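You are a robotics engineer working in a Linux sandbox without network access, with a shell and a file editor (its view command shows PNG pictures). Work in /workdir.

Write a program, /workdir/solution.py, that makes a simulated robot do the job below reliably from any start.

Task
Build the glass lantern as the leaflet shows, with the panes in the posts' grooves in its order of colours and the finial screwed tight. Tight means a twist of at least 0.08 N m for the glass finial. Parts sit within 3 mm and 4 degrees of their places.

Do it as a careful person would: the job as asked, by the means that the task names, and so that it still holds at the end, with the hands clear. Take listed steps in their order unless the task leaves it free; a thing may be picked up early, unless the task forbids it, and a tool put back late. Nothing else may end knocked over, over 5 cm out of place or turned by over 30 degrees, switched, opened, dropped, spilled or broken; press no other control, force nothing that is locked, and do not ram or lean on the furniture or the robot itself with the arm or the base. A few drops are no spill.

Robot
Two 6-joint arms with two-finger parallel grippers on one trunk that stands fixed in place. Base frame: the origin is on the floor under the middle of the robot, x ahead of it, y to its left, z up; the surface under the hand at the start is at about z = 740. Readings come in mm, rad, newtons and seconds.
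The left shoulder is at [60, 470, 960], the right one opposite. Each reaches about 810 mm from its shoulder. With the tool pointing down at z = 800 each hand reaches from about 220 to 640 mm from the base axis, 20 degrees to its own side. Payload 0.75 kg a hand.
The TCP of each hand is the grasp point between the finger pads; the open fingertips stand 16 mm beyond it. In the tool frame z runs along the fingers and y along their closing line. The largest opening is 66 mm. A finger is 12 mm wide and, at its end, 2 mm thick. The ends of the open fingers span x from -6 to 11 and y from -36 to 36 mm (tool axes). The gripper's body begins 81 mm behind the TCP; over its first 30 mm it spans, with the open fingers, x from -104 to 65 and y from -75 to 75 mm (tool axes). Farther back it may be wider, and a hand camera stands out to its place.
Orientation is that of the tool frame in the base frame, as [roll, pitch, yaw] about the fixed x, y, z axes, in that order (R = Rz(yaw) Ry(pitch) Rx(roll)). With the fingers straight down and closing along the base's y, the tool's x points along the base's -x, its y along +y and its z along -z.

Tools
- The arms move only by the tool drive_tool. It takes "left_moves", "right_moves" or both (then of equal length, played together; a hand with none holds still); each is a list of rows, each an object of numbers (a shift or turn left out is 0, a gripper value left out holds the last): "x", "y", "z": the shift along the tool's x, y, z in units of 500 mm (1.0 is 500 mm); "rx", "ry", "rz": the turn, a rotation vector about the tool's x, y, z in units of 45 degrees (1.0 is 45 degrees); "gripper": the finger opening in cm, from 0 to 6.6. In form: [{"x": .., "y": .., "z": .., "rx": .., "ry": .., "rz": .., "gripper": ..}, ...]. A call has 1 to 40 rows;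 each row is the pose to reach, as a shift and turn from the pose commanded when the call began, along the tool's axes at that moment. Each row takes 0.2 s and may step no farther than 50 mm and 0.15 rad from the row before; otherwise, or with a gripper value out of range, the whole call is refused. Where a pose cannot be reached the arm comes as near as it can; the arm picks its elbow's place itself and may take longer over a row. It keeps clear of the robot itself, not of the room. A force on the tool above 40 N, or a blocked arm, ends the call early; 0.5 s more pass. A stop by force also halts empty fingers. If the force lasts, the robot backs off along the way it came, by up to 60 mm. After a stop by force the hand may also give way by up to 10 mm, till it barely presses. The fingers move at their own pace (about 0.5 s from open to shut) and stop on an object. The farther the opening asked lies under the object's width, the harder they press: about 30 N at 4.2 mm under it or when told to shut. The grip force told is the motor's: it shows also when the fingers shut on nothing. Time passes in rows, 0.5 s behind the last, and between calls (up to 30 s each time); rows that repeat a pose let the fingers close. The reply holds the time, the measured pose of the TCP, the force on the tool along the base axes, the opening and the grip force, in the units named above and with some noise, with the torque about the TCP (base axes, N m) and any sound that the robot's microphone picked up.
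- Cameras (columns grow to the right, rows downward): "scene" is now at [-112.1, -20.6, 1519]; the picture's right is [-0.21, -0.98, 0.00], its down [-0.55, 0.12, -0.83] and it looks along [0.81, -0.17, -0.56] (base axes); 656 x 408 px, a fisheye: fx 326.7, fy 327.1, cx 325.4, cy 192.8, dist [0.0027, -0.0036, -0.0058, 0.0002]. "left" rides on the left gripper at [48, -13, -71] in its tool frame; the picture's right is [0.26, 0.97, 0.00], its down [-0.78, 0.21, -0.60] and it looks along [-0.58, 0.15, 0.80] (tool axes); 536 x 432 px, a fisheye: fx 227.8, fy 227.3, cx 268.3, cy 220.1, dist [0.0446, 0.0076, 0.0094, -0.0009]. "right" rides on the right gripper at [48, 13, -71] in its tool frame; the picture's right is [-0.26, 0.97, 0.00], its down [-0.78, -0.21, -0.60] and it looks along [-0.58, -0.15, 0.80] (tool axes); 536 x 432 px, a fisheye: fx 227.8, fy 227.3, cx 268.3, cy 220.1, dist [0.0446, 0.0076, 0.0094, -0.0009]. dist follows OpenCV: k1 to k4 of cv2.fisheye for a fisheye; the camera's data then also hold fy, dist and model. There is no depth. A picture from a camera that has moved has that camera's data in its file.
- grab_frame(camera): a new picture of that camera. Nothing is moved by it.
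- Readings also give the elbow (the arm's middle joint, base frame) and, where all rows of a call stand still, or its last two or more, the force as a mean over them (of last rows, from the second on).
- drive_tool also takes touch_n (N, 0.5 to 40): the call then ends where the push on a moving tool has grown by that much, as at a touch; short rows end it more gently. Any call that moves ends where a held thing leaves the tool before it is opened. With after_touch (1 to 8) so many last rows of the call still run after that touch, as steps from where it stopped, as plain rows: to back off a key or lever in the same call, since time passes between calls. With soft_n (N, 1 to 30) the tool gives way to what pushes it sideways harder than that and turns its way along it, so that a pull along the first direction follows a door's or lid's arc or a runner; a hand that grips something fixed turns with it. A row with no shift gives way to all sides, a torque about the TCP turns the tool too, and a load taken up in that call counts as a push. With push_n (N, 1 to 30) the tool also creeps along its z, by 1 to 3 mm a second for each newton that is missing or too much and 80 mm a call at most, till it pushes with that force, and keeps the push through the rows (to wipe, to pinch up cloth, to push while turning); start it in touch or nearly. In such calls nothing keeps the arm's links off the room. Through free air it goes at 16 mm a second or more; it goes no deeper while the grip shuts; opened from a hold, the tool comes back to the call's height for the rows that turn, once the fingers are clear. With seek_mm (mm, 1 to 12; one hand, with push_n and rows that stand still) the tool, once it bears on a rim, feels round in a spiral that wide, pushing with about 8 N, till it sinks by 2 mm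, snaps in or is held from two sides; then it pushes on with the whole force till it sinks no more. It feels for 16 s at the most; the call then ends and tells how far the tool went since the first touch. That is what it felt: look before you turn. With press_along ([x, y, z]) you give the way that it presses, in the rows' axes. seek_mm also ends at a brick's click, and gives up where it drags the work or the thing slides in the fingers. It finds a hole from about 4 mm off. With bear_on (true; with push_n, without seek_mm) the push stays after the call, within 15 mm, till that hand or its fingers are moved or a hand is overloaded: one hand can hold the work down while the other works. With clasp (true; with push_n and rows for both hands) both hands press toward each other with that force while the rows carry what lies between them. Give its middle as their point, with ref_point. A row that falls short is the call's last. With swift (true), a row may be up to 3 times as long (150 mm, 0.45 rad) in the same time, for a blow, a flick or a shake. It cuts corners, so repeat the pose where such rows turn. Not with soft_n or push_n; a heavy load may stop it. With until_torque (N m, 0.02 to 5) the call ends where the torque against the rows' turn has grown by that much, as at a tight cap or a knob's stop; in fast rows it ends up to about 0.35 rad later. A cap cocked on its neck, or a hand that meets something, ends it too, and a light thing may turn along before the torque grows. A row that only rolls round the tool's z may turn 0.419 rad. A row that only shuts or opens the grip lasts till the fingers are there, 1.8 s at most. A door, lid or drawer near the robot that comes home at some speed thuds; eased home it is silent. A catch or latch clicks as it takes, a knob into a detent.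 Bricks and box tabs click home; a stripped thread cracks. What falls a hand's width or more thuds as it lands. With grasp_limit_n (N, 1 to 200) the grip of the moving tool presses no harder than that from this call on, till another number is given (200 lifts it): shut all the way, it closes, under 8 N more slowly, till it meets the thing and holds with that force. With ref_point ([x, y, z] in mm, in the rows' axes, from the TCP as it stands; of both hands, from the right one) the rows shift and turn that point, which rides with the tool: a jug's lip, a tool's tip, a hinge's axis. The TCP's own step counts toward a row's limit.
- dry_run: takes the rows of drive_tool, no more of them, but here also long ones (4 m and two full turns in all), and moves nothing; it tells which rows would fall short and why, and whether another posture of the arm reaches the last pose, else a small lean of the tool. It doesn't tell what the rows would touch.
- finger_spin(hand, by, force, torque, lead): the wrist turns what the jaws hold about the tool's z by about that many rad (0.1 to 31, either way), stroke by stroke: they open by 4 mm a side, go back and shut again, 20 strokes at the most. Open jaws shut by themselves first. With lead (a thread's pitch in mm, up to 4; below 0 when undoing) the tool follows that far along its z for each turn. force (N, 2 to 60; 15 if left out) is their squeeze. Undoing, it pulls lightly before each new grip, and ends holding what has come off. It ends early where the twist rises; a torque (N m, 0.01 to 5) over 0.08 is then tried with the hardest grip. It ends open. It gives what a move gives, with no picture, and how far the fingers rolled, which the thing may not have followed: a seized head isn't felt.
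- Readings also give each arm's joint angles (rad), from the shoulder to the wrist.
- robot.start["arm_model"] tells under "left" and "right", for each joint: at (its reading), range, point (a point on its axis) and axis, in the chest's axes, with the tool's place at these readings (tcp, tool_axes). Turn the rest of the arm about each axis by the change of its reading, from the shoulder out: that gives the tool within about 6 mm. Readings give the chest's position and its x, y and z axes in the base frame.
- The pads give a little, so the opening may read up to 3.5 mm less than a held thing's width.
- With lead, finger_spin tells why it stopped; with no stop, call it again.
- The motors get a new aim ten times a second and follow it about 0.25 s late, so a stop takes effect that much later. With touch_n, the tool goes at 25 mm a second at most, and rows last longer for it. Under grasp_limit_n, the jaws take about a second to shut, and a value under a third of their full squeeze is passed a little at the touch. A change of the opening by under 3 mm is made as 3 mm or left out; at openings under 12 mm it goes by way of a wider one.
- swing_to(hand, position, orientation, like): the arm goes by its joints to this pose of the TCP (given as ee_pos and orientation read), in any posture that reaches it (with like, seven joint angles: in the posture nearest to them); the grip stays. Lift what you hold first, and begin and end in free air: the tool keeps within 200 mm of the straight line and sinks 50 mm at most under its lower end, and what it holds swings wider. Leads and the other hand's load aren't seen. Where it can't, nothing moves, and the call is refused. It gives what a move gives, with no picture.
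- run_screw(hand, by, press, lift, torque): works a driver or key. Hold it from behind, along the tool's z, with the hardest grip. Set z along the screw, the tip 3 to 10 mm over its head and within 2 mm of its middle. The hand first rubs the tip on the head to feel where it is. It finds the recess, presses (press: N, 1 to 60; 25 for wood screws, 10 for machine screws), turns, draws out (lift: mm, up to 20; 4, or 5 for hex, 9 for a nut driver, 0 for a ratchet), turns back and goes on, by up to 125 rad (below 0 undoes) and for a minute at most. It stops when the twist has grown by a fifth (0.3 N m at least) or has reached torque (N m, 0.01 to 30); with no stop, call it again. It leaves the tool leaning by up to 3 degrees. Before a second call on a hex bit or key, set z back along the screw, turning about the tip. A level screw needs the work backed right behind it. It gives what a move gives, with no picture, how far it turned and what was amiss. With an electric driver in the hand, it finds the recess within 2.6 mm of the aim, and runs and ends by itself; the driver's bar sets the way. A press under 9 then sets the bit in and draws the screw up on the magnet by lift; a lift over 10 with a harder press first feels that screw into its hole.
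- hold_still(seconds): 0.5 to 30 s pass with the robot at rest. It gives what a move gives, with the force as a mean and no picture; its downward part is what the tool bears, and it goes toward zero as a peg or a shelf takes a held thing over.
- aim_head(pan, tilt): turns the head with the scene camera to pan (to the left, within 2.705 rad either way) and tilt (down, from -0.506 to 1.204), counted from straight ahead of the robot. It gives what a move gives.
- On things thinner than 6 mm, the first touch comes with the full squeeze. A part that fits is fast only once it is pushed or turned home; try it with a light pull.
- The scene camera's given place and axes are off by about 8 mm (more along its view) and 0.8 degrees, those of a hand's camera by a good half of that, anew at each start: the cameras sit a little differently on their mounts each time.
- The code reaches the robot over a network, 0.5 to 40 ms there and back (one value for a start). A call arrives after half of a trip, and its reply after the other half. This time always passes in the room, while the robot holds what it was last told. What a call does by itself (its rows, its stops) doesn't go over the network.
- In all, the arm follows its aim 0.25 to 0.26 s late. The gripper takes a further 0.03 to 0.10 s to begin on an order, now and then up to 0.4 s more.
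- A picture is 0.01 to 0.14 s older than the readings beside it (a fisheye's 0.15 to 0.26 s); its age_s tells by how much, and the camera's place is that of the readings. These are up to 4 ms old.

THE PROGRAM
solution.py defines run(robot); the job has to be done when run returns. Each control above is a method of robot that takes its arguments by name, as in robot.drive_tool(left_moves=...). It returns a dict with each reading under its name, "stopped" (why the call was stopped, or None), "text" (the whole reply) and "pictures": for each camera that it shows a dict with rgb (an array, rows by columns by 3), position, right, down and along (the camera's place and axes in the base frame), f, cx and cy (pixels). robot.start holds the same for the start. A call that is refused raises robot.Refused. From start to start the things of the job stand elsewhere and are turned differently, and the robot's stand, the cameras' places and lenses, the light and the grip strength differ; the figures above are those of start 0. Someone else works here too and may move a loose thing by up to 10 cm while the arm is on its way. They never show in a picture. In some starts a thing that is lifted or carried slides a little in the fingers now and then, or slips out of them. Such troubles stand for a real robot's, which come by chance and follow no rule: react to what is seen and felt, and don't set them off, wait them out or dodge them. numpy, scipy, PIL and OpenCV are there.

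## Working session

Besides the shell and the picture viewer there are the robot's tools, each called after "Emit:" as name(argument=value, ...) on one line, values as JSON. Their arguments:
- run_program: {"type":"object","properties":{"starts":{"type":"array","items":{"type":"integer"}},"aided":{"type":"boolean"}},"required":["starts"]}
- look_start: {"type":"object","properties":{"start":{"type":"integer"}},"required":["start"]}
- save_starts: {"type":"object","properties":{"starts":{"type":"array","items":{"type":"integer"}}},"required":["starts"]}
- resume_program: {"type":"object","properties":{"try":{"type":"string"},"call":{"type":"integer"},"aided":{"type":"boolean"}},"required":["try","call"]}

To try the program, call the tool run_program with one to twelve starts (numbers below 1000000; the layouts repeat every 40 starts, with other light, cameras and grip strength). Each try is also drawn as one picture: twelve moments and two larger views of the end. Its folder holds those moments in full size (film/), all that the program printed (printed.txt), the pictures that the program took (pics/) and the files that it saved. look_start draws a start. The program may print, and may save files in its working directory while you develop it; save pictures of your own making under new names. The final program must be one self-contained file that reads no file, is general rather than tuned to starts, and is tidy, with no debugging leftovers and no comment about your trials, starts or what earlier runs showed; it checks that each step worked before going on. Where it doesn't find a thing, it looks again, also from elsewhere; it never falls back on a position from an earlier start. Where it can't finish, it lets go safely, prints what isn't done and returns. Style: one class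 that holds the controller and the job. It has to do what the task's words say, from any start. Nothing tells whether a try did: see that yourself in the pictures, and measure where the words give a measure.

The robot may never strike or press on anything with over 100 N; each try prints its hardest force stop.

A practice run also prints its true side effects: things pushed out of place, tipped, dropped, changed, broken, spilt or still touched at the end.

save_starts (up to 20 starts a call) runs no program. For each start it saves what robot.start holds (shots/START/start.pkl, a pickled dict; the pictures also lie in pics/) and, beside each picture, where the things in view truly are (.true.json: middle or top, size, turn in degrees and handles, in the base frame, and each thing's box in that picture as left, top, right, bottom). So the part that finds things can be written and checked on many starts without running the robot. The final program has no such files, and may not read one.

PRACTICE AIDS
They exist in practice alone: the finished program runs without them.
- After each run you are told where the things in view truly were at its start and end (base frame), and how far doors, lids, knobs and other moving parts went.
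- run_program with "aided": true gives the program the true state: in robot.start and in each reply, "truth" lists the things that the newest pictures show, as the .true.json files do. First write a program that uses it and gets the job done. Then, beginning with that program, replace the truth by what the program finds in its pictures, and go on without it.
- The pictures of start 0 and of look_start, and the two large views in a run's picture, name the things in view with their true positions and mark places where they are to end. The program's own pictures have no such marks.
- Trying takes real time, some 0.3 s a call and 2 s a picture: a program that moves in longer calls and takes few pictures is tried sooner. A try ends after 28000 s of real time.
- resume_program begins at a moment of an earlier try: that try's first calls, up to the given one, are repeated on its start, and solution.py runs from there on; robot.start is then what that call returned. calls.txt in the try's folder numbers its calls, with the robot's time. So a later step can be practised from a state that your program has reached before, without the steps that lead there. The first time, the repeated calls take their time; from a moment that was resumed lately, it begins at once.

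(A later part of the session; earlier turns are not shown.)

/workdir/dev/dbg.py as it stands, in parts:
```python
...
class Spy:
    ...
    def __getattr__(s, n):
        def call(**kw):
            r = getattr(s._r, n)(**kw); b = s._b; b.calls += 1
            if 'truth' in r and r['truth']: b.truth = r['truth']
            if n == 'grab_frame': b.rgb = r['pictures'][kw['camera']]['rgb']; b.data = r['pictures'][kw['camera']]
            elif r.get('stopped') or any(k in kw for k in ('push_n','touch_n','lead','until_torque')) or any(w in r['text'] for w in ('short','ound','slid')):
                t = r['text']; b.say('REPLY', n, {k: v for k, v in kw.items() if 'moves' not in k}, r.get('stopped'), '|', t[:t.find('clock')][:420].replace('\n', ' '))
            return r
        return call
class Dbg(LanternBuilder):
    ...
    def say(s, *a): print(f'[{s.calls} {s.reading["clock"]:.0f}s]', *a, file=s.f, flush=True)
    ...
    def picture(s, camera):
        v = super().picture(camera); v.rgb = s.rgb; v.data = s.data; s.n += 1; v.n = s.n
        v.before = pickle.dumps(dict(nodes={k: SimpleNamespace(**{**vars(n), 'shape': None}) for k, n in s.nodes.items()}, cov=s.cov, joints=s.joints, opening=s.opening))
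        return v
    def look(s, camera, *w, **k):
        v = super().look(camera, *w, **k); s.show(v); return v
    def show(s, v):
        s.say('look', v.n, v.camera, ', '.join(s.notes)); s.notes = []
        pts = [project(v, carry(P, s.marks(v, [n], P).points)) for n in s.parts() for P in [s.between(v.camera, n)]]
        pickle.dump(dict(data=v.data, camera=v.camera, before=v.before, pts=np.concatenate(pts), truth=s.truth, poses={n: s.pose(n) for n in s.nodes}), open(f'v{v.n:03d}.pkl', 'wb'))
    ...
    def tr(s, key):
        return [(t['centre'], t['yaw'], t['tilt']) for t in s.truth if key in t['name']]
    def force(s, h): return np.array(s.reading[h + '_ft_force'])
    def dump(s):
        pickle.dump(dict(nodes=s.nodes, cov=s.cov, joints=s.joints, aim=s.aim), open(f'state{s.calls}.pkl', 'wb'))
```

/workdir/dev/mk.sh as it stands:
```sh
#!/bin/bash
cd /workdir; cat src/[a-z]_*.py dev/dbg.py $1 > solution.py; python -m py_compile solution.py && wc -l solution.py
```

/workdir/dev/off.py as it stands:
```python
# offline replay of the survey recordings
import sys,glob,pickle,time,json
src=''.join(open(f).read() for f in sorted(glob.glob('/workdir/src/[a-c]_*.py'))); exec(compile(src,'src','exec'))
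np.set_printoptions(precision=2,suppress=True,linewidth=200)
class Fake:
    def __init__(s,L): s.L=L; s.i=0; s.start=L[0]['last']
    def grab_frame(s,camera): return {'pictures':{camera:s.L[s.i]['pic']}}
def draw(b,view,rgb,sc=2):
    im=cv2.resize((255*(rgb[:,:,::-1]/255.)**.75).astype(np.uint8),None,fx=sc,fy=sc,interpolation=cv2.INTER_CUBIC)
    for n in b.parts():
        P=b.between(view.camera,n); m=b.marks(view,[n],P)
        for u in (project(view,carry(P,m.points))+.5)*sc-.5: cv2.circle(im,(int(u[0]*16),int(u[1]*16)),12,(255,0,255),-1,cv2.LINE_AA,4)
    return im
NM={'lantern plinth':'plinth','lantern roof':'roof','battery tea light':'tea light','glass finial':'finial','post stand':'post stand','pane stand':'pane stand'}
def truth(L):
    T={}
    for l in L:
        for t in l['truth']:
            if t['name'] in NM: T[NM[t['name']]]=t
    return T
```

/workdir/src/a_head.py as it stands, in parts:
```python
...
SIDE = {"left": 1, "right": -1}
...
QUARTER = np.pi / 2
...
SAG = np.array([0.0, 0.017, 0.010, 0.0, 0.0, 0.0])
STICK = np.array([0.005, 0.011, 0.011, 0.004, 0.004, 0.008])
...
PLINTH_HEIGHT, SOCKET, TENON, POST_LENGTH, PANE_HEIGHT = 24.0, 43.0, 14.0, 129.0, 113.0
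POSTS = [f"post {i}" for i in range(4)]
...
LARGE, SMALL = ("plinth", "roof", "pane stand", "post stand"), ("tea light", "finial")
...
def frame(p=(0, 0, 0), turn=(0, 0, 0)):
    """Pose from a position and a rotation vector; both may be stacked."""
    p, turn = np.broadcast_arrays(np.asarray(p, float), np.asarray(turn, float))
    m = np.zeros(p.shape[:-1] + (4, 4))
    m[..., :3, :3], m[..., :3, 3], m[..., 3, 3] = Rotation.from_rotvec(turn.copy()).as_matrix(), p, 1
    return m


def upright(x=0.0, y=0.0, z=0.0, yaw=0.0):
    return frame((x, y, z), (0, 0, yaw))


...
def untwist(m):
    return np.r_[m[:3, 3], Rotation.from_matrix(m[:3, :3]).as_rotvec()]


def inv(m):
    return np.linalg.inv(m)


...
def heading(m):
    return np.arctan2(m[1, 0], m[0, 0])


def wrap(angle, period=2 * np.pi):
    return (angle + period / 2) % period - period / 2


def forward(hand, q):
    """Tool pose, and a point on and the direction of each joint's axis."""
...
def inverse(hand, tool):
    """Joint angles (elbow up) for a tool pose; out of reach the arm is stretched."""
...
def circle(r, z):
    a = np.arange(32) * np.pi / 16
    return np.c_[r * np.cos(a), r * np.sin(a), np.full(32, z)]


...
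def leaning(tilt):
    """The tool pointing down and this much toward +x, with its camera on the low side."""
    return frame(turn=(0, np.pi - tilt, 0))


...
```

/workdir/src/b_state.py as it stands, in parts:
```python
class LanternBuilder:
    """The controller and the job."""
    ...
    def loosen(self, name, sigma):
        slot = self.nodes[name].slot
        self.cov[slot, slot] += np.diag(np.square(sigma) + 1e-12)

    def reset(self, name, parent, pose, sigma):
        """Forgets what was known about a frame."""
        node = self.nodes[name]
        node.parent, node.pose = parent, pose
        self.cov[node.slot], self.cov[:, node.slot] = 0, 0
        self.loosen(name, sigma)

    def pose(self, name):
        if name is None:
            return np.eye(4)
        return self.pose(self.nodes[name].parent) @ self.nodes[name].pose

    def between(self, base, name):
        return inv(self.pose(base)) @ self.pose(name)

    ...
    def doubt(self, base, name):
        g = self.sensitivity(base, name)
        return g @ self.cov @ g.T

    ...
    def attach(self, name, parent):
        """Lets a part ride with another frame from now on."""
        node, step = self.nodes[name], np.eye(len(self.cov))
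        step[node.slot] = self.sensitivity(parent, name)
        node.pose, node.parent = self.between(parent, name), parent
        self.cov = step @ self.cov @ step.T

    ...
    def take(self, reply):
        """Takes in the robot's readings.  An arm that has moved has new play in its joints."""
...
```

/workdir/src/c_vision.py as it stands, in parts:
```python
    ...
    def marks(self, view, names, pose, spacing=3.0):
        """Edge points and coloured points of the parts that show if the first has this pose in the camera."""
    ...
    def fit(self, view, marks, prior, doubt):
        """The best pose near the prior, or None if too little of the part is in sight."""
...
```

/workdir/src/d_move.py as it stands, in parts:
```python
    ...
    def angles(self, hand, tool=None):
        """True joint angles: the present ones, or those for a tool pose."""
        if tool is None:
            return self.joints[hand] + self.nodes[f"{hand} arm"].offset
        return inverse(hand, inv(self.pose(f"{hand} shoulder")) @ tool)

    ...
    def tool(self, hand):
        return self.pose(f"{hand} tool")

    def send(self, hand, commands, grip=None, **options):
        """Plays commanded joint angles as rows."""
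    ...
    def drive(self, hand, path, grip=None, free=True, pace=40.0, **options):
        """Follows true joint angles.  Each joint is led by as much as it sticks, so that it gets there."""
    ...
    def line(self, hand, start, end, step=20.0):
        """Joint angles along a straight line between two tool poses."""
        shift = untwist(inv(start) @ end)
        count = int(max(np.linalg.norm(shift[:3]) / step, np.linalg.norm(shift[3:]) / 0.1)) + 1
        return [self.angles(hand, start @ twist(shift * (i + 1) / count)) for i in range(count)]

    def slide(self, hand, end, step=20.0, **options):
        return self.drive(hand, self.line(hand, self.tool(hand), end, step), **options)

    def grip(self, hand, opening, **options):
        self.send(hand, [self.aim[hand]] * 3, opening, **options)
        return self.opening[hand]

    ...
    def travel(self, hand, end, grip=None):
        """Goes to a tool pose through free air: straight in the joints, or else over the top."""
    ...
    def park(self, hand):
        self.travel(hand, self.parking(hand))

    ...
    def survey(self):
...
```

View /workdir/tmp/m.png

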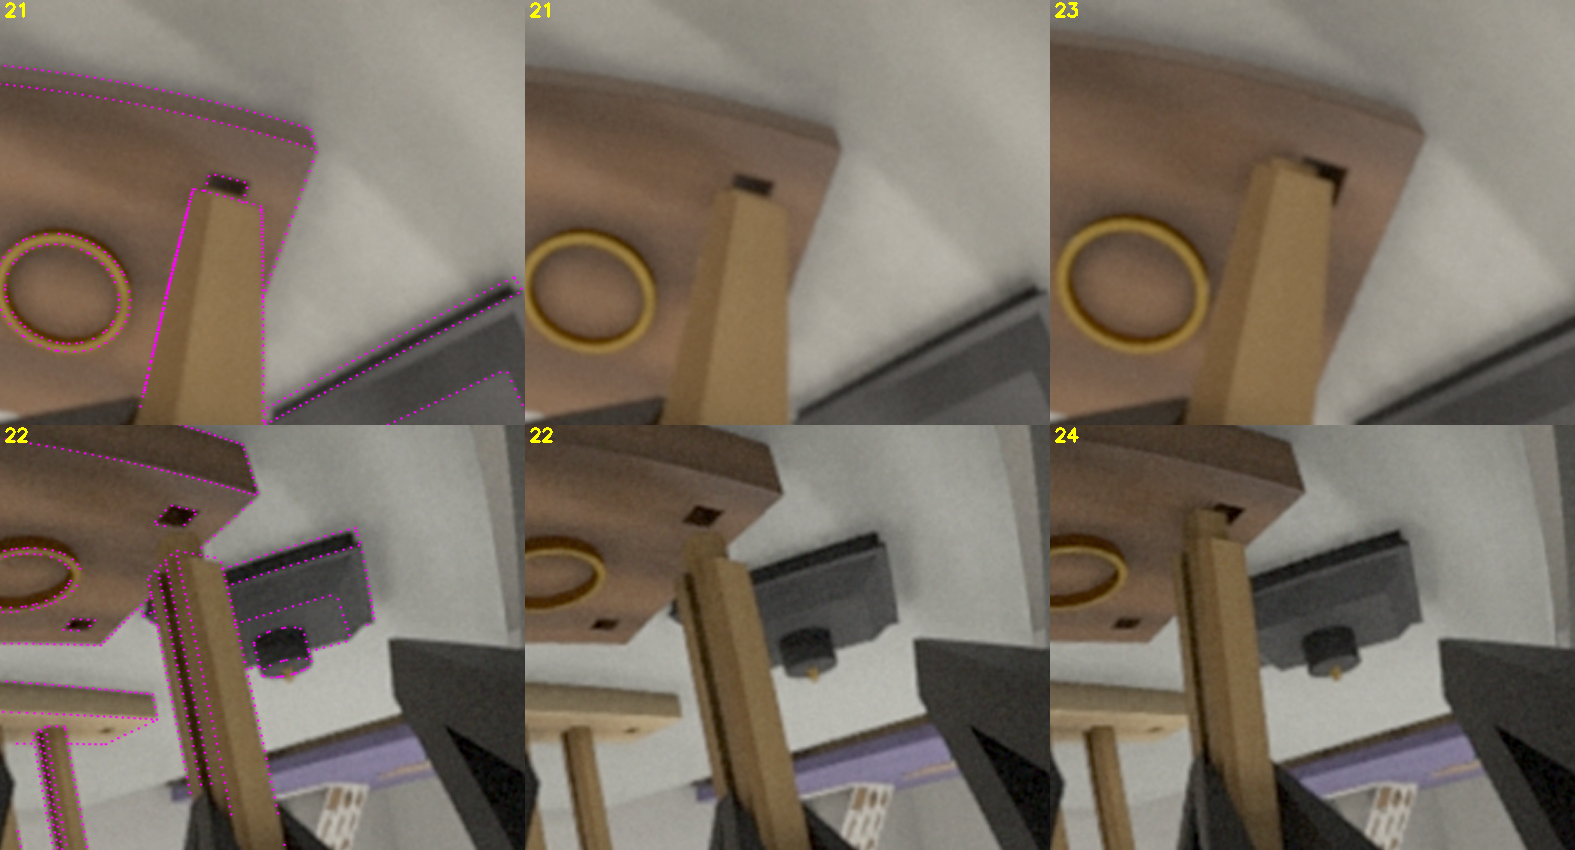

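```bash
cd /workdir; python - <<'E'
s=open('dev/dbg.py').read()
s=s.replace("""t[:t.find('clock')][:420].replace('\\n', ' '))""","""' '.join(l for l in t.split('\\n') if not l.startswith(('clock','left_','right_','chest','head')))[:500])""")
open('dev/dbg.py','w').write(s)
E
cat > dev/x2.py <<'E'
def run(robot):
    b = Dbg(robot); b.survey(); log = []; rng = np.random.default_rng(1)
    def aim_at(h, p, dist, az, tilt):
        R = upright(yaw=az) @ leaning(tilt); return frame(np.array(p) - dist * R[:3, 2]) @ R
    def azim(h, p): return np.arctan2(p[1] - 470 * SIDE[h], p[0] - 60)
    P = b.pose('plinth')[:3, 3]
    for h, daz, tilt in (('left', .6, .35), ('right', -.6, .5)):
        X = aim_at(h, P + (0, 0, 24), 140, azim(h, P) + daz, tilt)
        b.travel(h, upright(z=60) @ X); b.look(h); b.travel(h, X); b.look(h)
        q0 = b.joints[h].copy(); T = forward(h, q0)[0]
        b.take(b.robot.swing_to(hand=h, position=T[:3, 3].tolist(), orientation=Rotation.from_matrix(T[:3, :3]).as_euler('xyz').tolist(), like=np.insert(q0, 2, 0).tolist()))
        b.aim[h] = q0.copy()
        def go(tag, seq, pic=False):
            r = b.send(h, [q0 + d for d in seq]); e = dict(h=h, tag=tag, cmd=b.aim[h] - q0, q=b.joints[h] - q0, raw=np.delete(r[h + '_joint angles'], 2), f=b.force(h), q0=q0)
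            if pic:
                b.reset(f"{h} tool", f"{h} arm", np.eye(4), (2, 2, 2, .01, .01, .01)); v = LanternBuilder.look(b, h); e['true'] = inverse(h, inv(b.pose(h + ' shoulder')) @ b.tool(h)) - b.nodes[h + ' arm'].offset - q0; e['rel'] = b.between('plinth', h + ' tool')
            log.append(e)
        for k in list(range(0, 9)) + list(range(9, -9, -1)) + list(range(-9, 6)):
            go('ramp', [np.ones(6) * k * 0.0025], True)
        for i in range(10):
            d = rng.normal(size=6) * 0.004
            go('dither', [d + STICK * a for a in (1.8, 1.8, -1.5, -1.5, 1.2, 1.2, -1, -1, .8, .8, -.6, -.6, 0)], True)
        for i in range(10):
            d = rng.normal(size=6) * 0.004
            go('oneside', [d + 0.025 * a for a in (-1.6, -1.6, -1.0, -.6, -.3, -.1, 0)], True)
        b.park(h)
    pickle.dump(log, open('log.pkl', 'wb'))
E
dev/mk.sh dev/x2.py
```

```text
895 solution.py
```

Emit:
run_program(starts=[3,49])

```text
start 3: the program crashed; ended at 96 s after 116 calls; force stops 0; side effects: none; picture: runs/009_start3/film.png
truly, at the start (base frame, mm): lantern plinth middle [343.0, 26.0, 755.0], turned -67.0 degrees; grooved corner post middle [495.0, 248.0, 812.0], turned -80.0 degrees; grooved corner post middle [505.0, 194.0, 812.0], turned -80.0 degrees; grooved corner post middle [515.0, 140.0, 812.0], turned 10.0 degrees; grooved corner post middle [525.0, 86.0, 812.0], turned -170.0 degrees; teal lantern pane middle [434.0, -230.0, 802.0], turned -113.0 degrees; yellow lantern pane middle [361.0, -198.0, 802.0], turned -113.0 degrees; red lantern pane middle [387.0, -332.0, 802.0], turned -113.0 degrees; blue lantern pane middle [316.0, -301.0, 802.0], turned -113.0 degrees; battery tea light middle [443.0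, -98.0, 759.0], turned -115.0 degrees; lantern roof middle [314.0, 195.0, 765.0], turned -102.0 degrees; glass finial middle [503.0, 2.0, 754.0], turned -179.0 degrees; pane stand middle [374.0, -265.0, 753.0], turned -113.0 degrees; lantern leaflet middle [701.0, -125.0, 873.0], turned -88.0 degrees; post stand middle [510.0, 167.0, 751.0], turned -80.0 degrees
truly, at the end (base frame, mm): lantern plinth middle [343.0, 26.0, 755.0], turned -67.0 degrees; grooved corner post middle [495.0, 248.0, 812.0], turned -80.0 degrees; grooved corner post middle [505.0, 194.0, 812.0], turned -80.0 degrees; grooved corner post middle [515.0, 140.0, 812.0], turned 10.0 degrees; grooved corner post middle [525.0, 86.0, 812.0], turned -170.0 degrees; teal lantern pane middle [434.0, -230.0, 802.0], turned -113.0 degrees; yellow lantern pane middle [361.0, -198.0, 802.0], turned -113.0 degrees; red lantern pane middle [387.0, -332.0, 802.0], turned -113.0 degrees; blue lantern pane middle [316.0, -301.0, 802.0], turned -113.0 degrees; battery tea light middle [443.0, -98.0, 759.0], turned -115.0 degrees; lantern roof middle [314.0, 195.0, 765.0], turned -102.0 degrees; glass finial middle [503.0, 2.0, 754.0], turned -179.0 degrees; post stand middle [510.0, 167.0, 751.0], turned -80.0 degrees; pane stand middle [374.0, -265.0, 753.0], turned -113.0 degrees; lantern leaflet middle [701.0, -125.0, 873.0], turned -88.0 degrees
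Traceback (most recent call last):
  File "solution.py", line 893, in run
    go('oneside', [d + 0.025 * a for a in (-1.6, -1.6, -1.0, -.6, -.3, -.1, 0)], True)
    ~~^^^^^^^^^^^^^^^^^^^^^^^^^^^^^^^^^^^^^^^^^^^^^^^^^^^^^^^^^^^^^^^^^^^^^^^^^^^^^^^^
  File "solution.py", line 882, in go
    r = b.send(h, [q0 + d for d in seq]); e = dict(h=h, tag=tag, cmd=b.aim[h] - q0, q=b.joints[h] - q0, raw=np.delete(r[h + '_joint angles'], 2), f=b.force(h), q0=q0)
  File "solution.py", line 706, in send
    reply = self.take(self.robot.drive_tool(**{f"{hand}_moves": rows}, **options))
                      ~~~~~~~~~~~~~~~~~~~~~^^^^^^^^^^^^^^^^^^^^^^^^^^^^^^^^^^^^^^
  File "solution.py", line 837, in call
    r = getattr(s._r, n)(**kw); b = s._b; b.calls += 1
Refused: row 1 steps farther than a row can; nothing moved

start 49: the program crashed; ended at 95 s after 116 calls; force stops 0; side effects: none; picture: runs/009_start49/film.png
truly, at the start (base frame, mm): lantern plinth middle [406.0, 11.0, 755.0], turned -91.0 degrees; grooved corner post middle [552.0, 277.0, 812.0], turned -83.0 degrees; grooved corner post middle [559.0, 223.0, 812.0], turned -83.0 degrees; grooved corner post middle [566.0, 168.0, 812.0], turned 7.0 degrees; grooved corner post middle [573.0, 114.0, 812.0], turned -173.0 degrees; teal lantern pane middle [573.0, -180.0, 802.0], turned -89.0 degrees; yellow lantern pane middle [493.0, -182.0, 802.0], turned -89.0 degrees; red lantern pane middle [571.0, -292.0, 802.0], turned -89.0 degrees; blue lantern pane middle [495.0, -293.0, 802.0], turned -89.0 degrees; battery tea light middle [634.0, -207.0, 759.0], turned -113.0 degrees; lantern roof middle [373.0, 181.0, 765.0], turned -84.0 degrees; glass finial middle [432.0, -236.0, 754.0],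 turned -3.0 degrees; pane stand middle [532.0, -237.0, 753.0], turned -89.0 degrees
truly, at the end (base frame, mm): lantern plinth middle [406.0, 11.0, 755.0], turned -91.0 degrees; grooved corner post middle [552.0, 277.0, 812.0], turned -83.0 degrees; grooved corner post middle [559.0, 223.0, 812.0], turned -83.0 degrees; grooved corner post middle [566.0, 168.0, 812.0], turned 7.0 degrees; grooved corner post middle [573.0, 114.0, 812.0], turned -173.0 degrees; teal lantern pane middle [573.0, -180.0, 802.0], turned -89.0 degrees; yellow lantern pane middle [493.0, -182.0, 802.0], turned -89.0 degrees; red lantern pane middle [571.0, -292.0, 802.0], turned -89.0 degrees; blue lantern pane middle [495.0, -293.0, 802.0], turned -89.0 degrees; lantern roof middle [373.0, 181.0, 765.0], turned -84.0 degrees; glass finial middle [432.0, -236.0, 754.0], turned -3.0 degrees; post stand middle [562.0, 195.0, 751.0], turned -83.0 degrees; pane stand middle [532.0, -237.0, 753.0], turned -89.0 degrees; lantern leaflet middle [782.0, 70.0, 873.0], turned -92.0 degrees
Traceback (most recent call last):
  File "solution.py", line 893, in run
    go('oneside', [d + 0.025 * a for a in (-1.6, -1.6, -1.0, -.6, -.3, -.1, 0)], True)
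    ~~^^^^^^^^^^^^^^^^^^^^^^^^^^^^^^^^^^^^^^^^^^^^^^^^^^^^^^^^^^^^^^^^^^^^^^^^^^^^^^^^
  File "solution.py", line 882, in go
    r = b.send(h, [q0 + d for d in seq]); e = dict(h=h, tag=tag, cmd=b.aim[h] - q0, q=b.joints[h] - q0, raw=np.delete(r[h + '_joint angles'], 2), f=b.force(h), q0=q0)
  File "solution.py", line 706, in send
    reply = self.take(self.robot.drive_tool(**{f"{hand}_moves": rows}, **options))
                      ~~~~~~~~~~~~~~~~~~~~~^^^^^^^^^^^^^^^^^^^^^^^^^^^^^^^^^^^^^^
  File "solution.py", line 837, in call
    r = getattr(s._r, n)(**kw); b = s._b; b.calls += 1
Refused: row 1 steps farther than a row can; nothing moved
```

```bash
cd /workdir; cat >> dev/dbg.py <<'E'
def run(robot):
    b = Dbg(robot); b.log = []
    try: job(b)
    except Exception: b.say(traceback.format_exc()); print(traceback.format_exc()[-300:])
    pickle.dump(b.log, open('log.pkl', 'wb'))
E
sed -i 's/^def run(robot):/def job(b):/; s/b = Dbg(robot); b.survey(); log = \[\]/b.survey(); log = b.log/; s/d + 0.025 \* a for a in (-1.6, -1.6, -1.0, -.6, -.3, -.1, 0)/d + STICK * a for a in (-1.5, -3, -3, -2.2, -1.5, -.9, -.4, 0)/; /pickle.dump/d' dev/x2.py; sed -i 's/(1.8, 1.8, -1.5, -1.5, 1.2, 1.2, -1, -1, .8, .8, -.6, -.6, 0)/(1, 1.8, 1.8, 0, -1.5, -1.5, 0, 1.2, 1.2, -1, -1, .8, .8, -.6, -.6, 0)/' dev/x2.py; dev/mk.sh dev/x2.py
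```

```text
899 solution.py
```

Emit:
run_program(starts=[3,49])

```text
start 3: the program ran to its end; ended at 252 s after 266 calls; force stops 0; side effects: none; picture: runs/010_start3/film.png
truly, at the start (base frame, mm): lantern plinth middle [343.0, 26.0, 755.0], turned -67.0 degrees; grooved corner post middle [495.0, 248.0, 812.0], turned -80.0 degrees; grooved corner post middle [505.0, 194.0, 812.0], turned -80.0 degrees; grooved corner post middle [515.0, 140.0, 812.0], turned 10.0 degrees; grooved corner post middle [525.0, 86.0, 812.0], turned -170.0 degrees; teal lantern pane middle [434.0, -230.0, 802.0], turned -113.0 degrees; yellow lantern pane middle [361.0, -198.0, 802.0], turned -113.0 degrees; red lantern pane middle [387.0, -332.0, 802.0], turned -113.0 degrees; blue lantern pane middle [316.0, -301.0, 802.0], turned -113.0 degrees; battery tea light middle [443.0, -98.0, 759.0], turned -115.0 degrees; lantern roof middle [314.0, 195.0, 765.0], turned -102.0 degrees; glass finial middle [503.0, 2.0, 754.0], turned -179.0 degrees; pane stand middle [374.0, -265.0, 753.0], turned -113.0 degrees; lantern leaflet middle [701.0, -125.0, 873.0], turned -88.0 degrees; post stand middle [510.0, 167.0, 751.0], turned -80.0 degrees
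truly, at the end (base frame, mm): lantern plinth middle [343.0, 26.0, 755.0], turned -67.0 degrees; grooved corner post middle [495.0, 248.0, 812.0], turned -80.0 degrees; grooved corner post middle [505.0, 194.0, 812.0], turned -80.0 degrees; grooved corner post middle [515.0, 140.0, 812.0], turned 10.0 degrees; grooved corner post middle [525.0, 86.0, 812.0], turned -170.0 degrees; teal lantern pane middle [434.0, -230.0, 802.0], turned -113.0 degrees; yellow lantern pane middle [361.0, -198.0, 802.0], turned -113.0 degrees; red lantern pane middle [387.0, -332.0, 802.0], turned -113.0 degrees; blue lantern pane middle [316.0, -301.0, 802.0], turned -113.0 degrees; battery tea light middle [443.0, -98.0, 759.0], turned -115.0 degrees; lantern roof middle [314.0, 195.0, 765.0], turned -102.0 degrees; glass finial middle [503.0, 2.0, 754.0], turned -179.0 degrees; pane stand middle [374.0, -265.0, 753.0], turned -113.0 degrees

start 49: the program ran to its end; ended at 249 s after 266 calls; force stops 0; side effects: none; picture: runs/010_start49/film.png
truly, at the start (base frame, mm): lantern plinth middle [406.0, 11.0, 755.0], turned -91.0 degrees; grooved corner post middle [552.0, 277.0, 812.0], turned -83.0 degrees; grooved corner post middle [559.0, 223.0, 812.0], turned -83.0 degrees; grooved corner post middle [566.0, 168.0, 812.0], turned 7.0 degrees; grooved corner post middle [573.0, 114.0, 812.0], turned -173.0 degrees; teal lantern pane middle [573.0, -180.0, 802.0], turned -89.0 degrees; yellow lantern pane middle [493.0, -182.0, 802.0], turned -89.0 degrees; red lantern pane middle [571.0, -292.0, 802.0], turned -89.0 degrees; blue lantern pane middle [495.0, -293.0, 802.0], turned -89.0 degrees; battery tea light middle [634.0, -207.0,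 759.0], turned -113.0 degrees; lantern roof middle [373.0, 181.0, 765.0], turned -84.0 degrees; glass finial middle [432.0, -236.0, 754.0], turned -3.0 degrees; pane stand middle [532.0, -237.0, 753.0], turned -89.0 degrees
truly, at the end (base frame, mm): lantern plinth middle [406.0, 11.0, 755.0], turned -91.0 degrees; grooved corner post middle [552.0, 277.0, 812.0], turned -83.0 degrees; grooved corner post middle [559.0, 223.0, 812.0], turned -83.0 degrees; grooved corner post middle [566.0, 168.0, 812.0], turned 7.0 degrees; grooved corner post middle [573.0, 114.0, 812.0], turned -173.0 degrees; teal lantern pane middle [573.0, -180.0, 802.0], turned -89.0 degrees; yellow lantern pane middle [493.0, -182.0, 802.0], turned -89.0 degrees; red lantern pane middle [571.0, -292.0, 802.0], turned -89.0 degrees; blue lantern pane middle [495.0, -293.0, 802.0], turned -89.0 degrees; lantern roof middle [373.0, 181.0, 765.0], turned -84.0 degrees; glass finial middle [432.0, -236.0, 754.0], turned -3.0 degrees
```

```bash
cd /workdir; python -c "import matplotlib; print(matplotlib.__version__)"; cat > dev/plot.py <<'E'
import numpy as np,cv2
COL=[(0,0,255),(255,0,0),(0,160,0),(0,140,255),(200,0,200),(0,0,0)]
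def panel(series,xr,yr,title='',w=260,h=220,grid=10):
    im=np.full((h,w,3),255,np.uint8); X=lambda x:(np.asarray(x)-xr[0])/(xr[1]-xr[0])*(w-1); Y=lambda y:(yr[1]-np.asarray(y))/(yr[1]-yr[0])*(h-1)
    gx,gy=(grid,grid) if np.isscalar(grid) else grid
    for x in np.arange(np.ceil(xr[0]/gx)*gx,xr[1],gx): cv2.line(im,(int(X(x)),0),(int(X(x)),h),(150,)*3 if abs(x)<1e-9 else (228,)*3)
    for y in np.arange(np.ceil(yr[0]/gy)*gy,yr[1],gy): cv2.line(im,(0,int(Y(y))),(w,int(Y(y))),(150,)*3 if abs(y)<1e-9 else (228,)*3)
    for c,(x,y,*m) in zip(COL,series):
        P=np.c_[X(x),Y(y)].round().astype(np.int32)
        if not m: cv2.polylines(im,[P],False,c,1,cv2.LINE_AA)
        for p in P: cv2.circle(im,tuple(p.tolist()),2 if m else 1,c,-1)
    cv2.putText(im,title,(3,12),0,.42,(0,0,0)); cv2.rectangle(im,(0,0),(w-1,h-1),(0,0,0)); return im
def sheet(rows,out='/workdir/tmp/m.png'): cv2.imwrite(out,np.vstack([np.hstack(r) for r in rows]))
E
cat > dev/b1.py <<'E'
import pickle; from plot import *
np.set_printoptions(precision=1,suppress=True,linewidth=200)
rows=[]
for s in (3,49):
    L=pickle.load(open(f'/workdir/runs/010_start{s}/log.pkl','rb'))
    for h in ('left','right'):
        R=[e for e in L if e['h']==h and e['tag']=='ramp']; g=lambda R,k:np.array([e[k] for e in R])*1000
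        rows.append([panel([(g(R,'cmd')[:,j],g(R,'q')[:,j]),(g(R,'cmd')[:,j],g(R,'true')[:,j])],(-25,25),(-25,45),f'{s} {h} j{j+1}') for j in range(6)])
        for t in ('dither','oneside'):
            R=[e for e in L if e['h']==h and e['tag']==t]; d=g(R,'q')-g(R,'cmd'); d2=g(R,'true')-g(R,'cmd'); print(s,h,t,d.mean(0),d.std(0),'true',d2.mean(0),d2.std(0))
sheet(rows)
E
cd dev; python b1.py
```

```text
3 left dither [-0.9 20.5 10.1 -0.2 -1.6 -0.1] [1.2 1.6 3.  2.2 3.2 3.7] true [-2.4 19.7 10.6  1.4 -4.5 -4.5] [1.2 1.6 3.4 2.6 3.  3.8]
3 left oneside [-4.9  7.4  2.3 -0.4 -1.6 -5.9] [1.6 1.1 2.3 1.9 2.1 3. ] true [-6.7  5.   3.1  0.9 -4.  -8.9] [1.3 1.5 2.6 1.4 2.3 2.5]
3 right dither [ 0.  19.7  8.7  1.3  1.3 -2.6] [1.4 1.4 3.7 3.4 3.  2.4] true [-0.  20.2  8.4  0.5  1.2 -3.3] [2.  1.1 2.5 2.1 2.9 3. ]
3 right oneside [-4.9  6.7  4.8 -0.6 -0.8 -1.6] [1.4 2.8 3.6 3.  2.2 5.4] true [-5.   5.4  5.5 -2.9 -3.2  0.1] [1.4 2.4 3.9 3.5 2.1 5.4]
49 left dither [-0.7 20.7  9.6  2.4  0.7 -2.6] [1.8 2.2 3.9 1.8 4.2 2.6] true [-0.7 22.   7.5  2.2  2.1 -2.3] [1.8 1.7 3.2 1.8 3.7 2.9]
49 left oneside [-4.8  8.2  1.7  2.1  1.2 -5.1] [1.2 2.6 3.5 2.2 3.2 2.8] true [-4.2  7.7  0.8 -0.4  0.6 -2.9] [1.  2.1 2.  1.6 2.2 2.8]
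49 right dither [ 0.8 20.2  8.8  2.3 -0.9  0.2] [0.9 2.3 5.2 4.  3.5 3.9] true [-0.1 21.   7.1  2.5 -0.3 -3.2] [0.8 2.3 5.4 2.9 3.1 4.2]
49 right oneside [-4.9  7.1  2.6  1.  -1.3 -3. ] [1.3 1.1 1.7 2.5 1.4 3.9] true [-5.7  6.7  1.5 -0.3 -3.3 -2.3] [1.3 1.1 1.9 2.6 1.5 3. ]Traceback (most recent call last):
  File "<string>", line 1, in <module>
    import matplotlib; print(matplotlib.__version__)
    ^^^^^^^^^^^^^^^^^
ModuleNotFoundError: No module named 'matplotlib'
```

View /workdir/tmp/m.png

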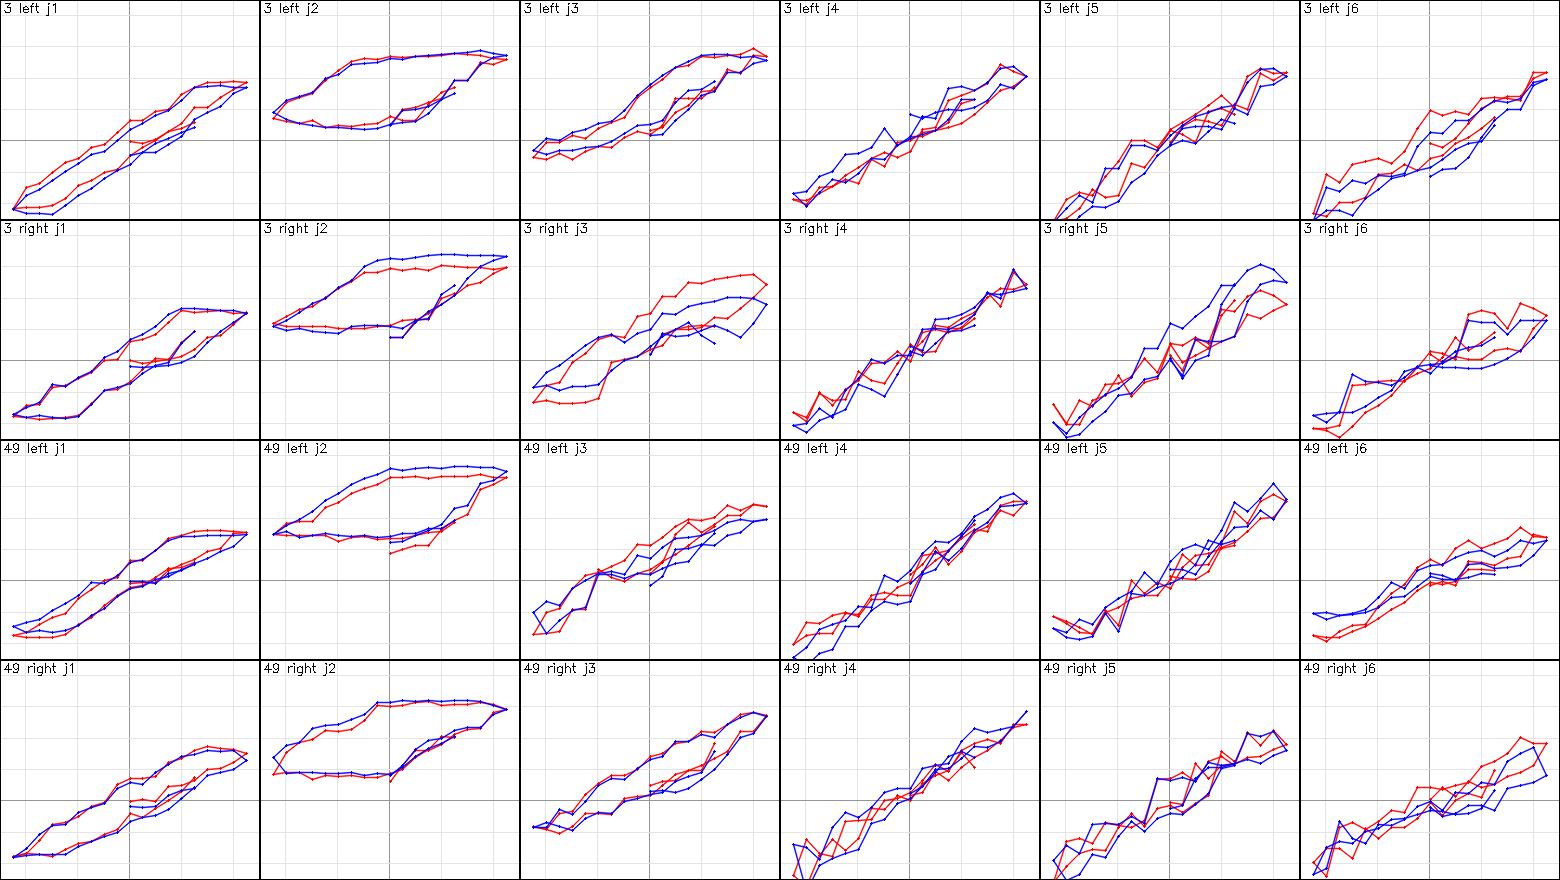

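```bash
cd /workdir/dev; cat > b2.py <<'E'
from off import *
np.set_printoptions(precision=2)
allr=[];allq=[]
for s in (3,49):
    L=pickle.load(open(f'/workdir/runs/010_start{s}/log.pkl','rb'))
    for h in ('left','right'):
        for t in ('ramp','dither','oneside'):
            R=[e for e in L if e['h']==h and e['tag']==t]; q0=R[0]['q0']
            if t=='ramp': R=R[20:28]
            d=np.array([e['q']-e['cmd'] for e in R]); d-=d.mean(0); T=forward(h,q0)[0]; F=frame(T[:3,3],(0,0,0))@upright(yaw=-SIDE[h]*q0[0])
            r=np.array([untwist(inv(F)@forward(h,q0+x)[0]@inv(T)@F) for x in d]); r[:,3:]*=1000
            tip=r[:,:3]+np.cross(r[:,3:]/1000,[0,0,-110])
            print(s,h,t,r.std(0),'tip',tip.std(0)); allr.append(r); allq.append(d*1000)
print(np.corrcoef(np.concatenate(allr).T)); print(np.corrcoef(np.concatenate(allq).T))
for e in [e for e in L if e['tag']=='ramp'][:10]: print(e['raw']*1000,(e['q']+e['q0'])*1000,e['f'])
E
python b2.py
```

```text
3 left ramp [0.6  0.49 0.71 1.08 3.18 1.54] tip [0.89 0.47 0.71]
3 left dither [0.73 0.64 1.35 1.07 3.24 3.17] tip [1.06 0.67 1.35]
3 left oneside [0.45 0.6  0.52 1.35 1.14 1.3 ] tip [0.52 0.6  0.52]
3 right ramp [0.68 0.33 0.53 1.59 2.14 3.05] tip [0.85 0.29 0.53]
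3 right dither [0.82 0.97 1.11 2.71 2.31 2.22] tip [1.04 1.21 1.11]
3 right oneside [0.75 0.55 0.89 1.49 2.65 3.09] tip [0.83 0.58 0.89]
49 left ramp [0.57 0.39 0.75 2.02 3.49 1.89] tip [0.92 0.51 0.75]
49 left dither [0.75 0.69 1.38 1.52 3.4  1.47] tip [1.05 0.62 1.38]
49 left oneside [0.41 0.46 0.69 1.52 2.57 2.48] tip [0.49 0.44 0.69]
49 right ramp [0.8  0.48 1.16 1.95 4.65 2.89] tip [1.28 0.53 1.16]
49 right dither [1.13 0.77 1.05 2.34 2.94 3.08] tip [1.38 0.97 1.05]
49 right oneside [0.43 0.48 0.27 1.52 1.82 2.15] tip [0.56 0.44 0.27]
[[ 1.    0.1   0.64 -0.02 -0.64  0.21]
 [ 0.1   1.    0.02  0.18 -0.15  0.2 ]
 [ 0.64  0.02  1.    0.11 -0.66  0.11]
 [-0.02  0.18  0.11  1.    0.02 -0.26]
 [-0.64 -0.15 -0.66  0.02  1.   -0.06]
 [ 0.21  0.2   0.11 -0.26 -0.06  1.  ]]
[[ 1.    0.12 -0.03 -0.38  0.09  0.47]
 [ 0.12  1.   -0.52  0.06  0.46  0.05]
 [-0.03 -0.52  1.   -0.31 -0.67  0.25]
 [-0.38  0.06 -0.31  1.    0.31 -0.66]
 [ 0.09  0.46 -0.67  0.31  1.   -0.12]
 [ 0.47  0.05  0.25 -0.66 -0.12  1.  ]]
[1051.  552. 1398. -262.  967.  838.] [1049.97  551.53 1399.18 -261.28  965.97  837.62] [ 0.6 -0.9  0.8]
[1051.  553. 1401. -257.  967.  838.] [1050.24  552.74 1402.77 -258.18  965.22  838.97] [0.6 0.1 0.8]
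[1051.  553. 1412. -253.  965.  838.] [1050.23  554.14 1411.61 -252.46  964.89  837.72] [ 0.8 -0.1  0.7]
[1054.  555. 1414. -257.  969.  843.] [1054.26  554.19 1415.35 -258.    967.31  845.49] [-0.9  0.3  0.7]
[1056.  559. 1414. -253.  974.  843.] [1056.11  559.08 1412.13 -253.75  975.08  845.03] [-0.2 -0.1  0.2]
[1058.  562. 1414. -248.  977.  845.] [1057.61  562.06 1414.81 -247.7   976.66  844.05] [ 0.1 -0.3  1. ]
[1059.  565. 1417. -244.  979.  845.] [1060.26  563.98 1417.71 -245.91  980.22  846.39] [ 0.  -0.2  0.8]
[1061.  572. 1417. -241.  984.  846.] [1061.32  572.15 1417.75 -240.81  984.4   846.84] [-0.6  0.1  0.5]
[1066.  574. 1421. -243.  986.  852.] [1065.82  573.73 1421.38 -242.29  984.78  853.91] [-0.8  1.4  1.1]
[1066.  576. 1421. -237.  990.  853.] [1066.31  575.89 1420.66 -238.03  989.81  853.03] [-0.6  1.2  1. ]
```

```bash
cd /workdir; sed -i 's/^STICK = .*/STICK = np.array([0.0045, 0.012, 0.006, 0.0015, 0.0015, 0.0035])/; s/^SAG = .*/SAG = np.array([0.0, 0.020, 0.009, 0.0, 0.0, 0.0])/' src/a_head.py
cat > dev/xc.py <<'E'
def aim_at(h, p, dist, az, tilt):
    R = upright(yaw=az) @ leaning(tilt); return frame(np.array(p) - dist * R[:3, 2]) @ R
def azim(h, p): return np.arctan2(p[1] - 470 * SIDE[h], p[0] - 60)
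def deg(d): return np.r_[d[:3], np.degrees(d[3:])]
def grooves(b, h):
    v = b.picture(h)
    for n in POSTS:
        base = b.nodes[n].pose.copy(); q = []
        for k in range(4):
            b.nodes[n].pose = base @ upright(yaw=k * QUARTER)
            pr = b.between(h, n); f = b.fit(v, b.marks(v, [n], pr), pr, b.doubt(h, n)); q.append(f.quality if f else 0)
        b.nodes[n].pose = base @ upright(yaw=int(np.argmax(q)) * QUARTER)
        b.say(n, np.round(np.array(q) * 100), b.pose(n)[:3, 3], np.degrees(heading(b.pose(n))))
    b.show(v)
E
cat > dev/x3.py <<'E'
def job(b):
    h = 'left'; r = 'right'
    b.survey()
    P = b.pose('plinth')[:3, 3]; S = b.pose('post stand')[:3, 3]
    b.travel(h, aim_at(h, P, 220, azim(h, P), .2)); b.look(h, *SMALL)
    b.travel(h, aim_at(h, S, 230, azim(h, S) + .5, .3)); b.look(h, *SMALL); grooves(b, h)
    n = max(POSTS, key=lambda n: b.pose(n)[1, 3])
    yaw = wrap(heading(b.pose(n)), QUARTER)
    def G(): return upright(*b.pose(n)[:3, 3], yaw + wrap(heading(b.pose(n)) - yaw, QUARTER)) @ upright(z=109) @ leaning(0.45)
    b.travel(h, upright(z=50) @ G(), 36); b.look(h, *POSTS)
    b.slide(h, G(), 10); b.look(h, n); b.say('err', deg(untwist(inv(G()) @ b.tool(h))))
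    b.say('width', b.grip(h, 0), b.reading['left_grip_force'], b.force(h))
    b.attach(n, 'left tool'); b.loosen(n, (1, 1, .5, .02, .02, .03))
    b.slide(h, upright(z=40) @ b.tool(h), 5); b.loosen(n, (2, 2, 1, .03, .03, .03)); b.look(h, n)
    k = int(np.round(wrap(heading(b.pose(n)) - heading(b.pose('plinth'))) / QUARTER))
    def seat(): return b.pose('plinth') @ upright(yaw=k * QUARTER) @ upright(-SOCKET, -SOCKET, PLINTH_HEIGHT)
    def goal(p, turn=(0, 0, 0)): return seat() @ frame(p, turn) @ b.between(n, 'left tool')
    def err(): return deg(untwist(inv(seat()) @ b.pose(n)))
    def hand(): return deg(untwist(inv(held) @ b.between('left tool', n)))
    held = b.between('left tool', n)
    b.travel(h, goal((0, 0, 50))); b.loosen(n, (.3, .3, .3, .003, .003, .003)); b.look(h, n)
    p = seat()[:3, 3] + (0, 0, 25)
    b.travel(r, aim_at(r, p, 90, azim(r, p), .9)); b.look(r, n)
    def both(): b.look(h, n); b.look(r, n)
    def through(ps, turn, **k):
        path, at = [], b.tool(h)
        for p in ps: path += b.line(h, at, goal(p, turn), 1.5); at = goal(p, turn)
        return b.drive(h, path, **k)
    for t in range(10):
        tilt = t % 2 * 0.085; turn = (tilt, -tilt, 0); off = 1.8 * (t % 2)
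        b.slide(h, goal((off, off, 9), turn), 5); b.look(h, n); through([(off, off, 4)], turn); both(); e0 = err(); f0 = b.force(h)
        if t % 2: through([(off, off, -1.5), (-1.8, -1.8, -3), (-1, -1, -7)], turn, free=False)
        else: through([(0, 0, -6)], turn, free=False)
        e1 = err(); b.loosen(n, (1.5, 1.5, .5, .015, .015, .005)); b.loosen('plinth', (.5, .5, 0, 0, 0, .005)); both()
        b.say('TRIAL', t, e0, 'kin', e1[:3], 'seen', err(), 'hand', hand(), 'F', b.force(h) - f0, 'plinth', b.pose('plinth')[:2, 3])
        if t >= 7 and err()[2] < -3: break
        b.slide(h, upright(z=12) @ b.tool(h), 4); b.loosen(n, (.5, .5, .2, .005, .005, .005))
    through([(0, 0, -10), (0, 0, -17)], (0, 0, 0), free=False); both(); b.say('TRIAL home', err(), b.force(h) - f0)
    for i in range(3):
        b.send(h, [b.aim[h] + (b.angles(h, upright(z=-5) @ b.tool(h)) - b.angles(h))] * 2); b.say('TRIAL push', err(), b.force(h) - f0, b.reading['text'][-200:])
    b.loosen(n, (1.5, 1.5, .5, .015, .015, .005)); both(); b.say('TRIAL home', err(), b.force(h) - f0)
    b.aim[h] = b.joints[h] - SAG if False else b.aim[h]
    b.send(h, [b.aim[h] - (b.angles(h, upright(z=-18) @ b.tool(h)) - b.angles(h))] * 2)
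    b.attach(n, 'plinth'); b.grip(h, 24); b.loosen(n, (1, 1, 2, .03, .03, .02)); both(); b.say('TRIAL open', err(), b.tr('corner post'))
    T = b.tool(h)
    for d in (6, 10, 0):
        b.slide(h, T @ frame((0, d, 0)), 2, free=False); b.loosen(n, (.5, .5, .5, .04, .04, .02)); b.loosen('plinth', (2, 2, 0, 0, 0, .02)); both(); b.say('TRIAL poke', d, err(), b.pose('plinth')[:2, 3], b.tr('corner post')[0])
    b.slide(h, upright(z=60) @ b.tool(h), 10); both()
E
dev/mk.sh "dev/xc.py dev/x3.py"
```

```text
935 solution.py
```

Emit:
run_program(starts=[3,49], aided=true)

```text
start 3: the program ran to its end; ended at 145 s after 135 calls; force stops 0; side effects: none; picture: runs/011_start3/film.png
truly, at the start (base frame, mm): lantern plinth middle [343.0, 26.0, 755.0], turned -67.0 degrees; grooved corner post middle [495.0, 248.0, 812.0], turned -80.0 degrees; grooved corner post middle [505.0, 194.0, 812.0], turned -80.0 degrees; grooved corner post middle [515.0, 140.0, 812.0], turned 10.0 degrees; grooved corner post middle [525.0, 86.0, 812.0], turned -170.0 degrees; teal lantern pane middle [434.0, -230.0, 802.0], turned -113.0 degrees; yellow lantern pane middle [361.0, -198.0, 802.0], turned -113.0 degrees; red lantern pane middle [387.0, -332.0, 802.0], turned -113.0 degrees; blue lantern pane middle [316.0, -301.0, 802.0], turned -113.0 degrees; battery tea light middle [443.0, -98.0, 759.0], turned -115.0 degrees; lantern roof middle [314.0, 195.0, 765.0], turned -102.0 degrees; glass finial middle [503.0, 2.0, 754.0], turned -179.0 degrees; pane stand middle [374.0, -265.0, 753.0], turned -113.0 degrees; lantern leaflet middle [701.0, -125.0, 873.0], turned -88.0 degrees; post stand middle [510.0, 167.0, 751.0], turned -80.0 degrees
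truly, at the end (base frame, mm): lantern plinth middle [335.0, 46.0, 755.0], turned -67.0 degrees; grooved corner post middle [279.0, 69.0, 814.0], turned -67.0 degrees; grooved corner post middle [505.0, 194.0, 812.0], turned -80.0 degrees; grooved corner post middle [515.0, 140.0, 812.0], turned 11.0 degrees; grooved corner post middle [525.0, 86.0, 812.0], turned -169.0 degrees; teal lantern pane middle [434.0, -230.0, 802.0], turned -113.0 degrees; yellow lantern pane middle [361.0, -198.0, 802.0], turned -113.0 degrees; red lantern pane middle [387.0, -332.0, 802.0], turned -113.0 degrees; blue lantern pane middle [316.0, -301.0, 802.0], turned -113.0 degrees; battery tea light middle [443.0, -98.0, 759.0], turned -115.0 degrees; lantern roof middle [314.0, 195.0, 765.0], turned -102.0 degrees; glass finial middle [503.0, 2.0, 754.0], turned -179.0 degrees; pane stand middle [374.0, -265.0, 753.0], turned -113.0 degrees; post stand middle [510.0, 167.0, 751.0], turned -79.0 degrees; lantern leaflet middle [701.0, -125.0, 873.0], turned -88.0 degrees

start 49: the program ran to its end; ended at 126 s after 117 calls; force stops 0; side effects: ln post0 is still touched; ln post0 does not stay where it was left; picture: runs/011_start49/film.png
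truly, at the start (base frame, mm): lantern plinth middle [406.0, 11.0, 755.0], turned -91.0 degrees; grooved corner post middle [552.0, 277.0, 812.0], turned -83.0 degrees; grooved corner post middle [559.0, 223.0, 812.0], turned -83.0 degrees; grooved corner post middle [566.0, 168.0, 812.0], turned 7.0 degrees; grooved corner post middle [573.0, 114.0, 812.0], turned -173.0 degrees; teal lantern pane middle [573.0, -180.0, 802.0], turned -89.0 degrees; yellow lantern pane middle [493.0, -182.0, 802.0], turned -89.0 degrees; red lantern pane middle [571.0, -292.0, 802.0], turned -89.0 degrees; blue lantern pane middle [495.0, -293.0, 802.0], turned -89.0 degrees; battery tea light middle [634.0, -207.0, 759.0], turned -113.0 degrees; lantern roof middle [373.0, 181.0, 765.0], turned -84.0 degrees; glass finial middle [432.0, -236.0, 754.0], turned -3.0 degrees; pane stand middle [532.0, -237.0, 753.0], turned -89.0 degrees
truly, at the end (base frame, mm): lantern plinth middle [406.0, 11.0, 755.0], turned -91.0 degrees; grooved corner post middle [363.0, 57.0, 815.0], turned -91.0 degrees; grooved corner post middle [558.0, 223.0, 812.0], turned -83.0 degrees; grooved corner post middle [565.0, 168.0, 812.0], turned 7.0 degrees; grooved corner post middle [572.0, 114.0, 812.0], turned -173.0 degrees; teal lantern pane middle [573.0, -180.0, 802.0], turned -89.0 degrees; yellow lantern pane middle [493.0, -182.0, 802.0], turned -89.0 degrees; red lantern pane middle [571.0, -292.0, 802.0], turned -89.0 degrees; blue lantern pane middle [495.0, -293.0, 802.0], turned -89.0 degrees; lantern roof middle [373.0, 181.0, 765.0], turned -84.0 degrees; post stand middle [562.0, 195.0, 751.0], turned -83.0 degrees; pane stand middle [532.0, -237.0, 753.0], turned -89.0 degrees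; lantern leaflet middle [782.0, 70.0, 873.0], turned -92.0 degrees
```

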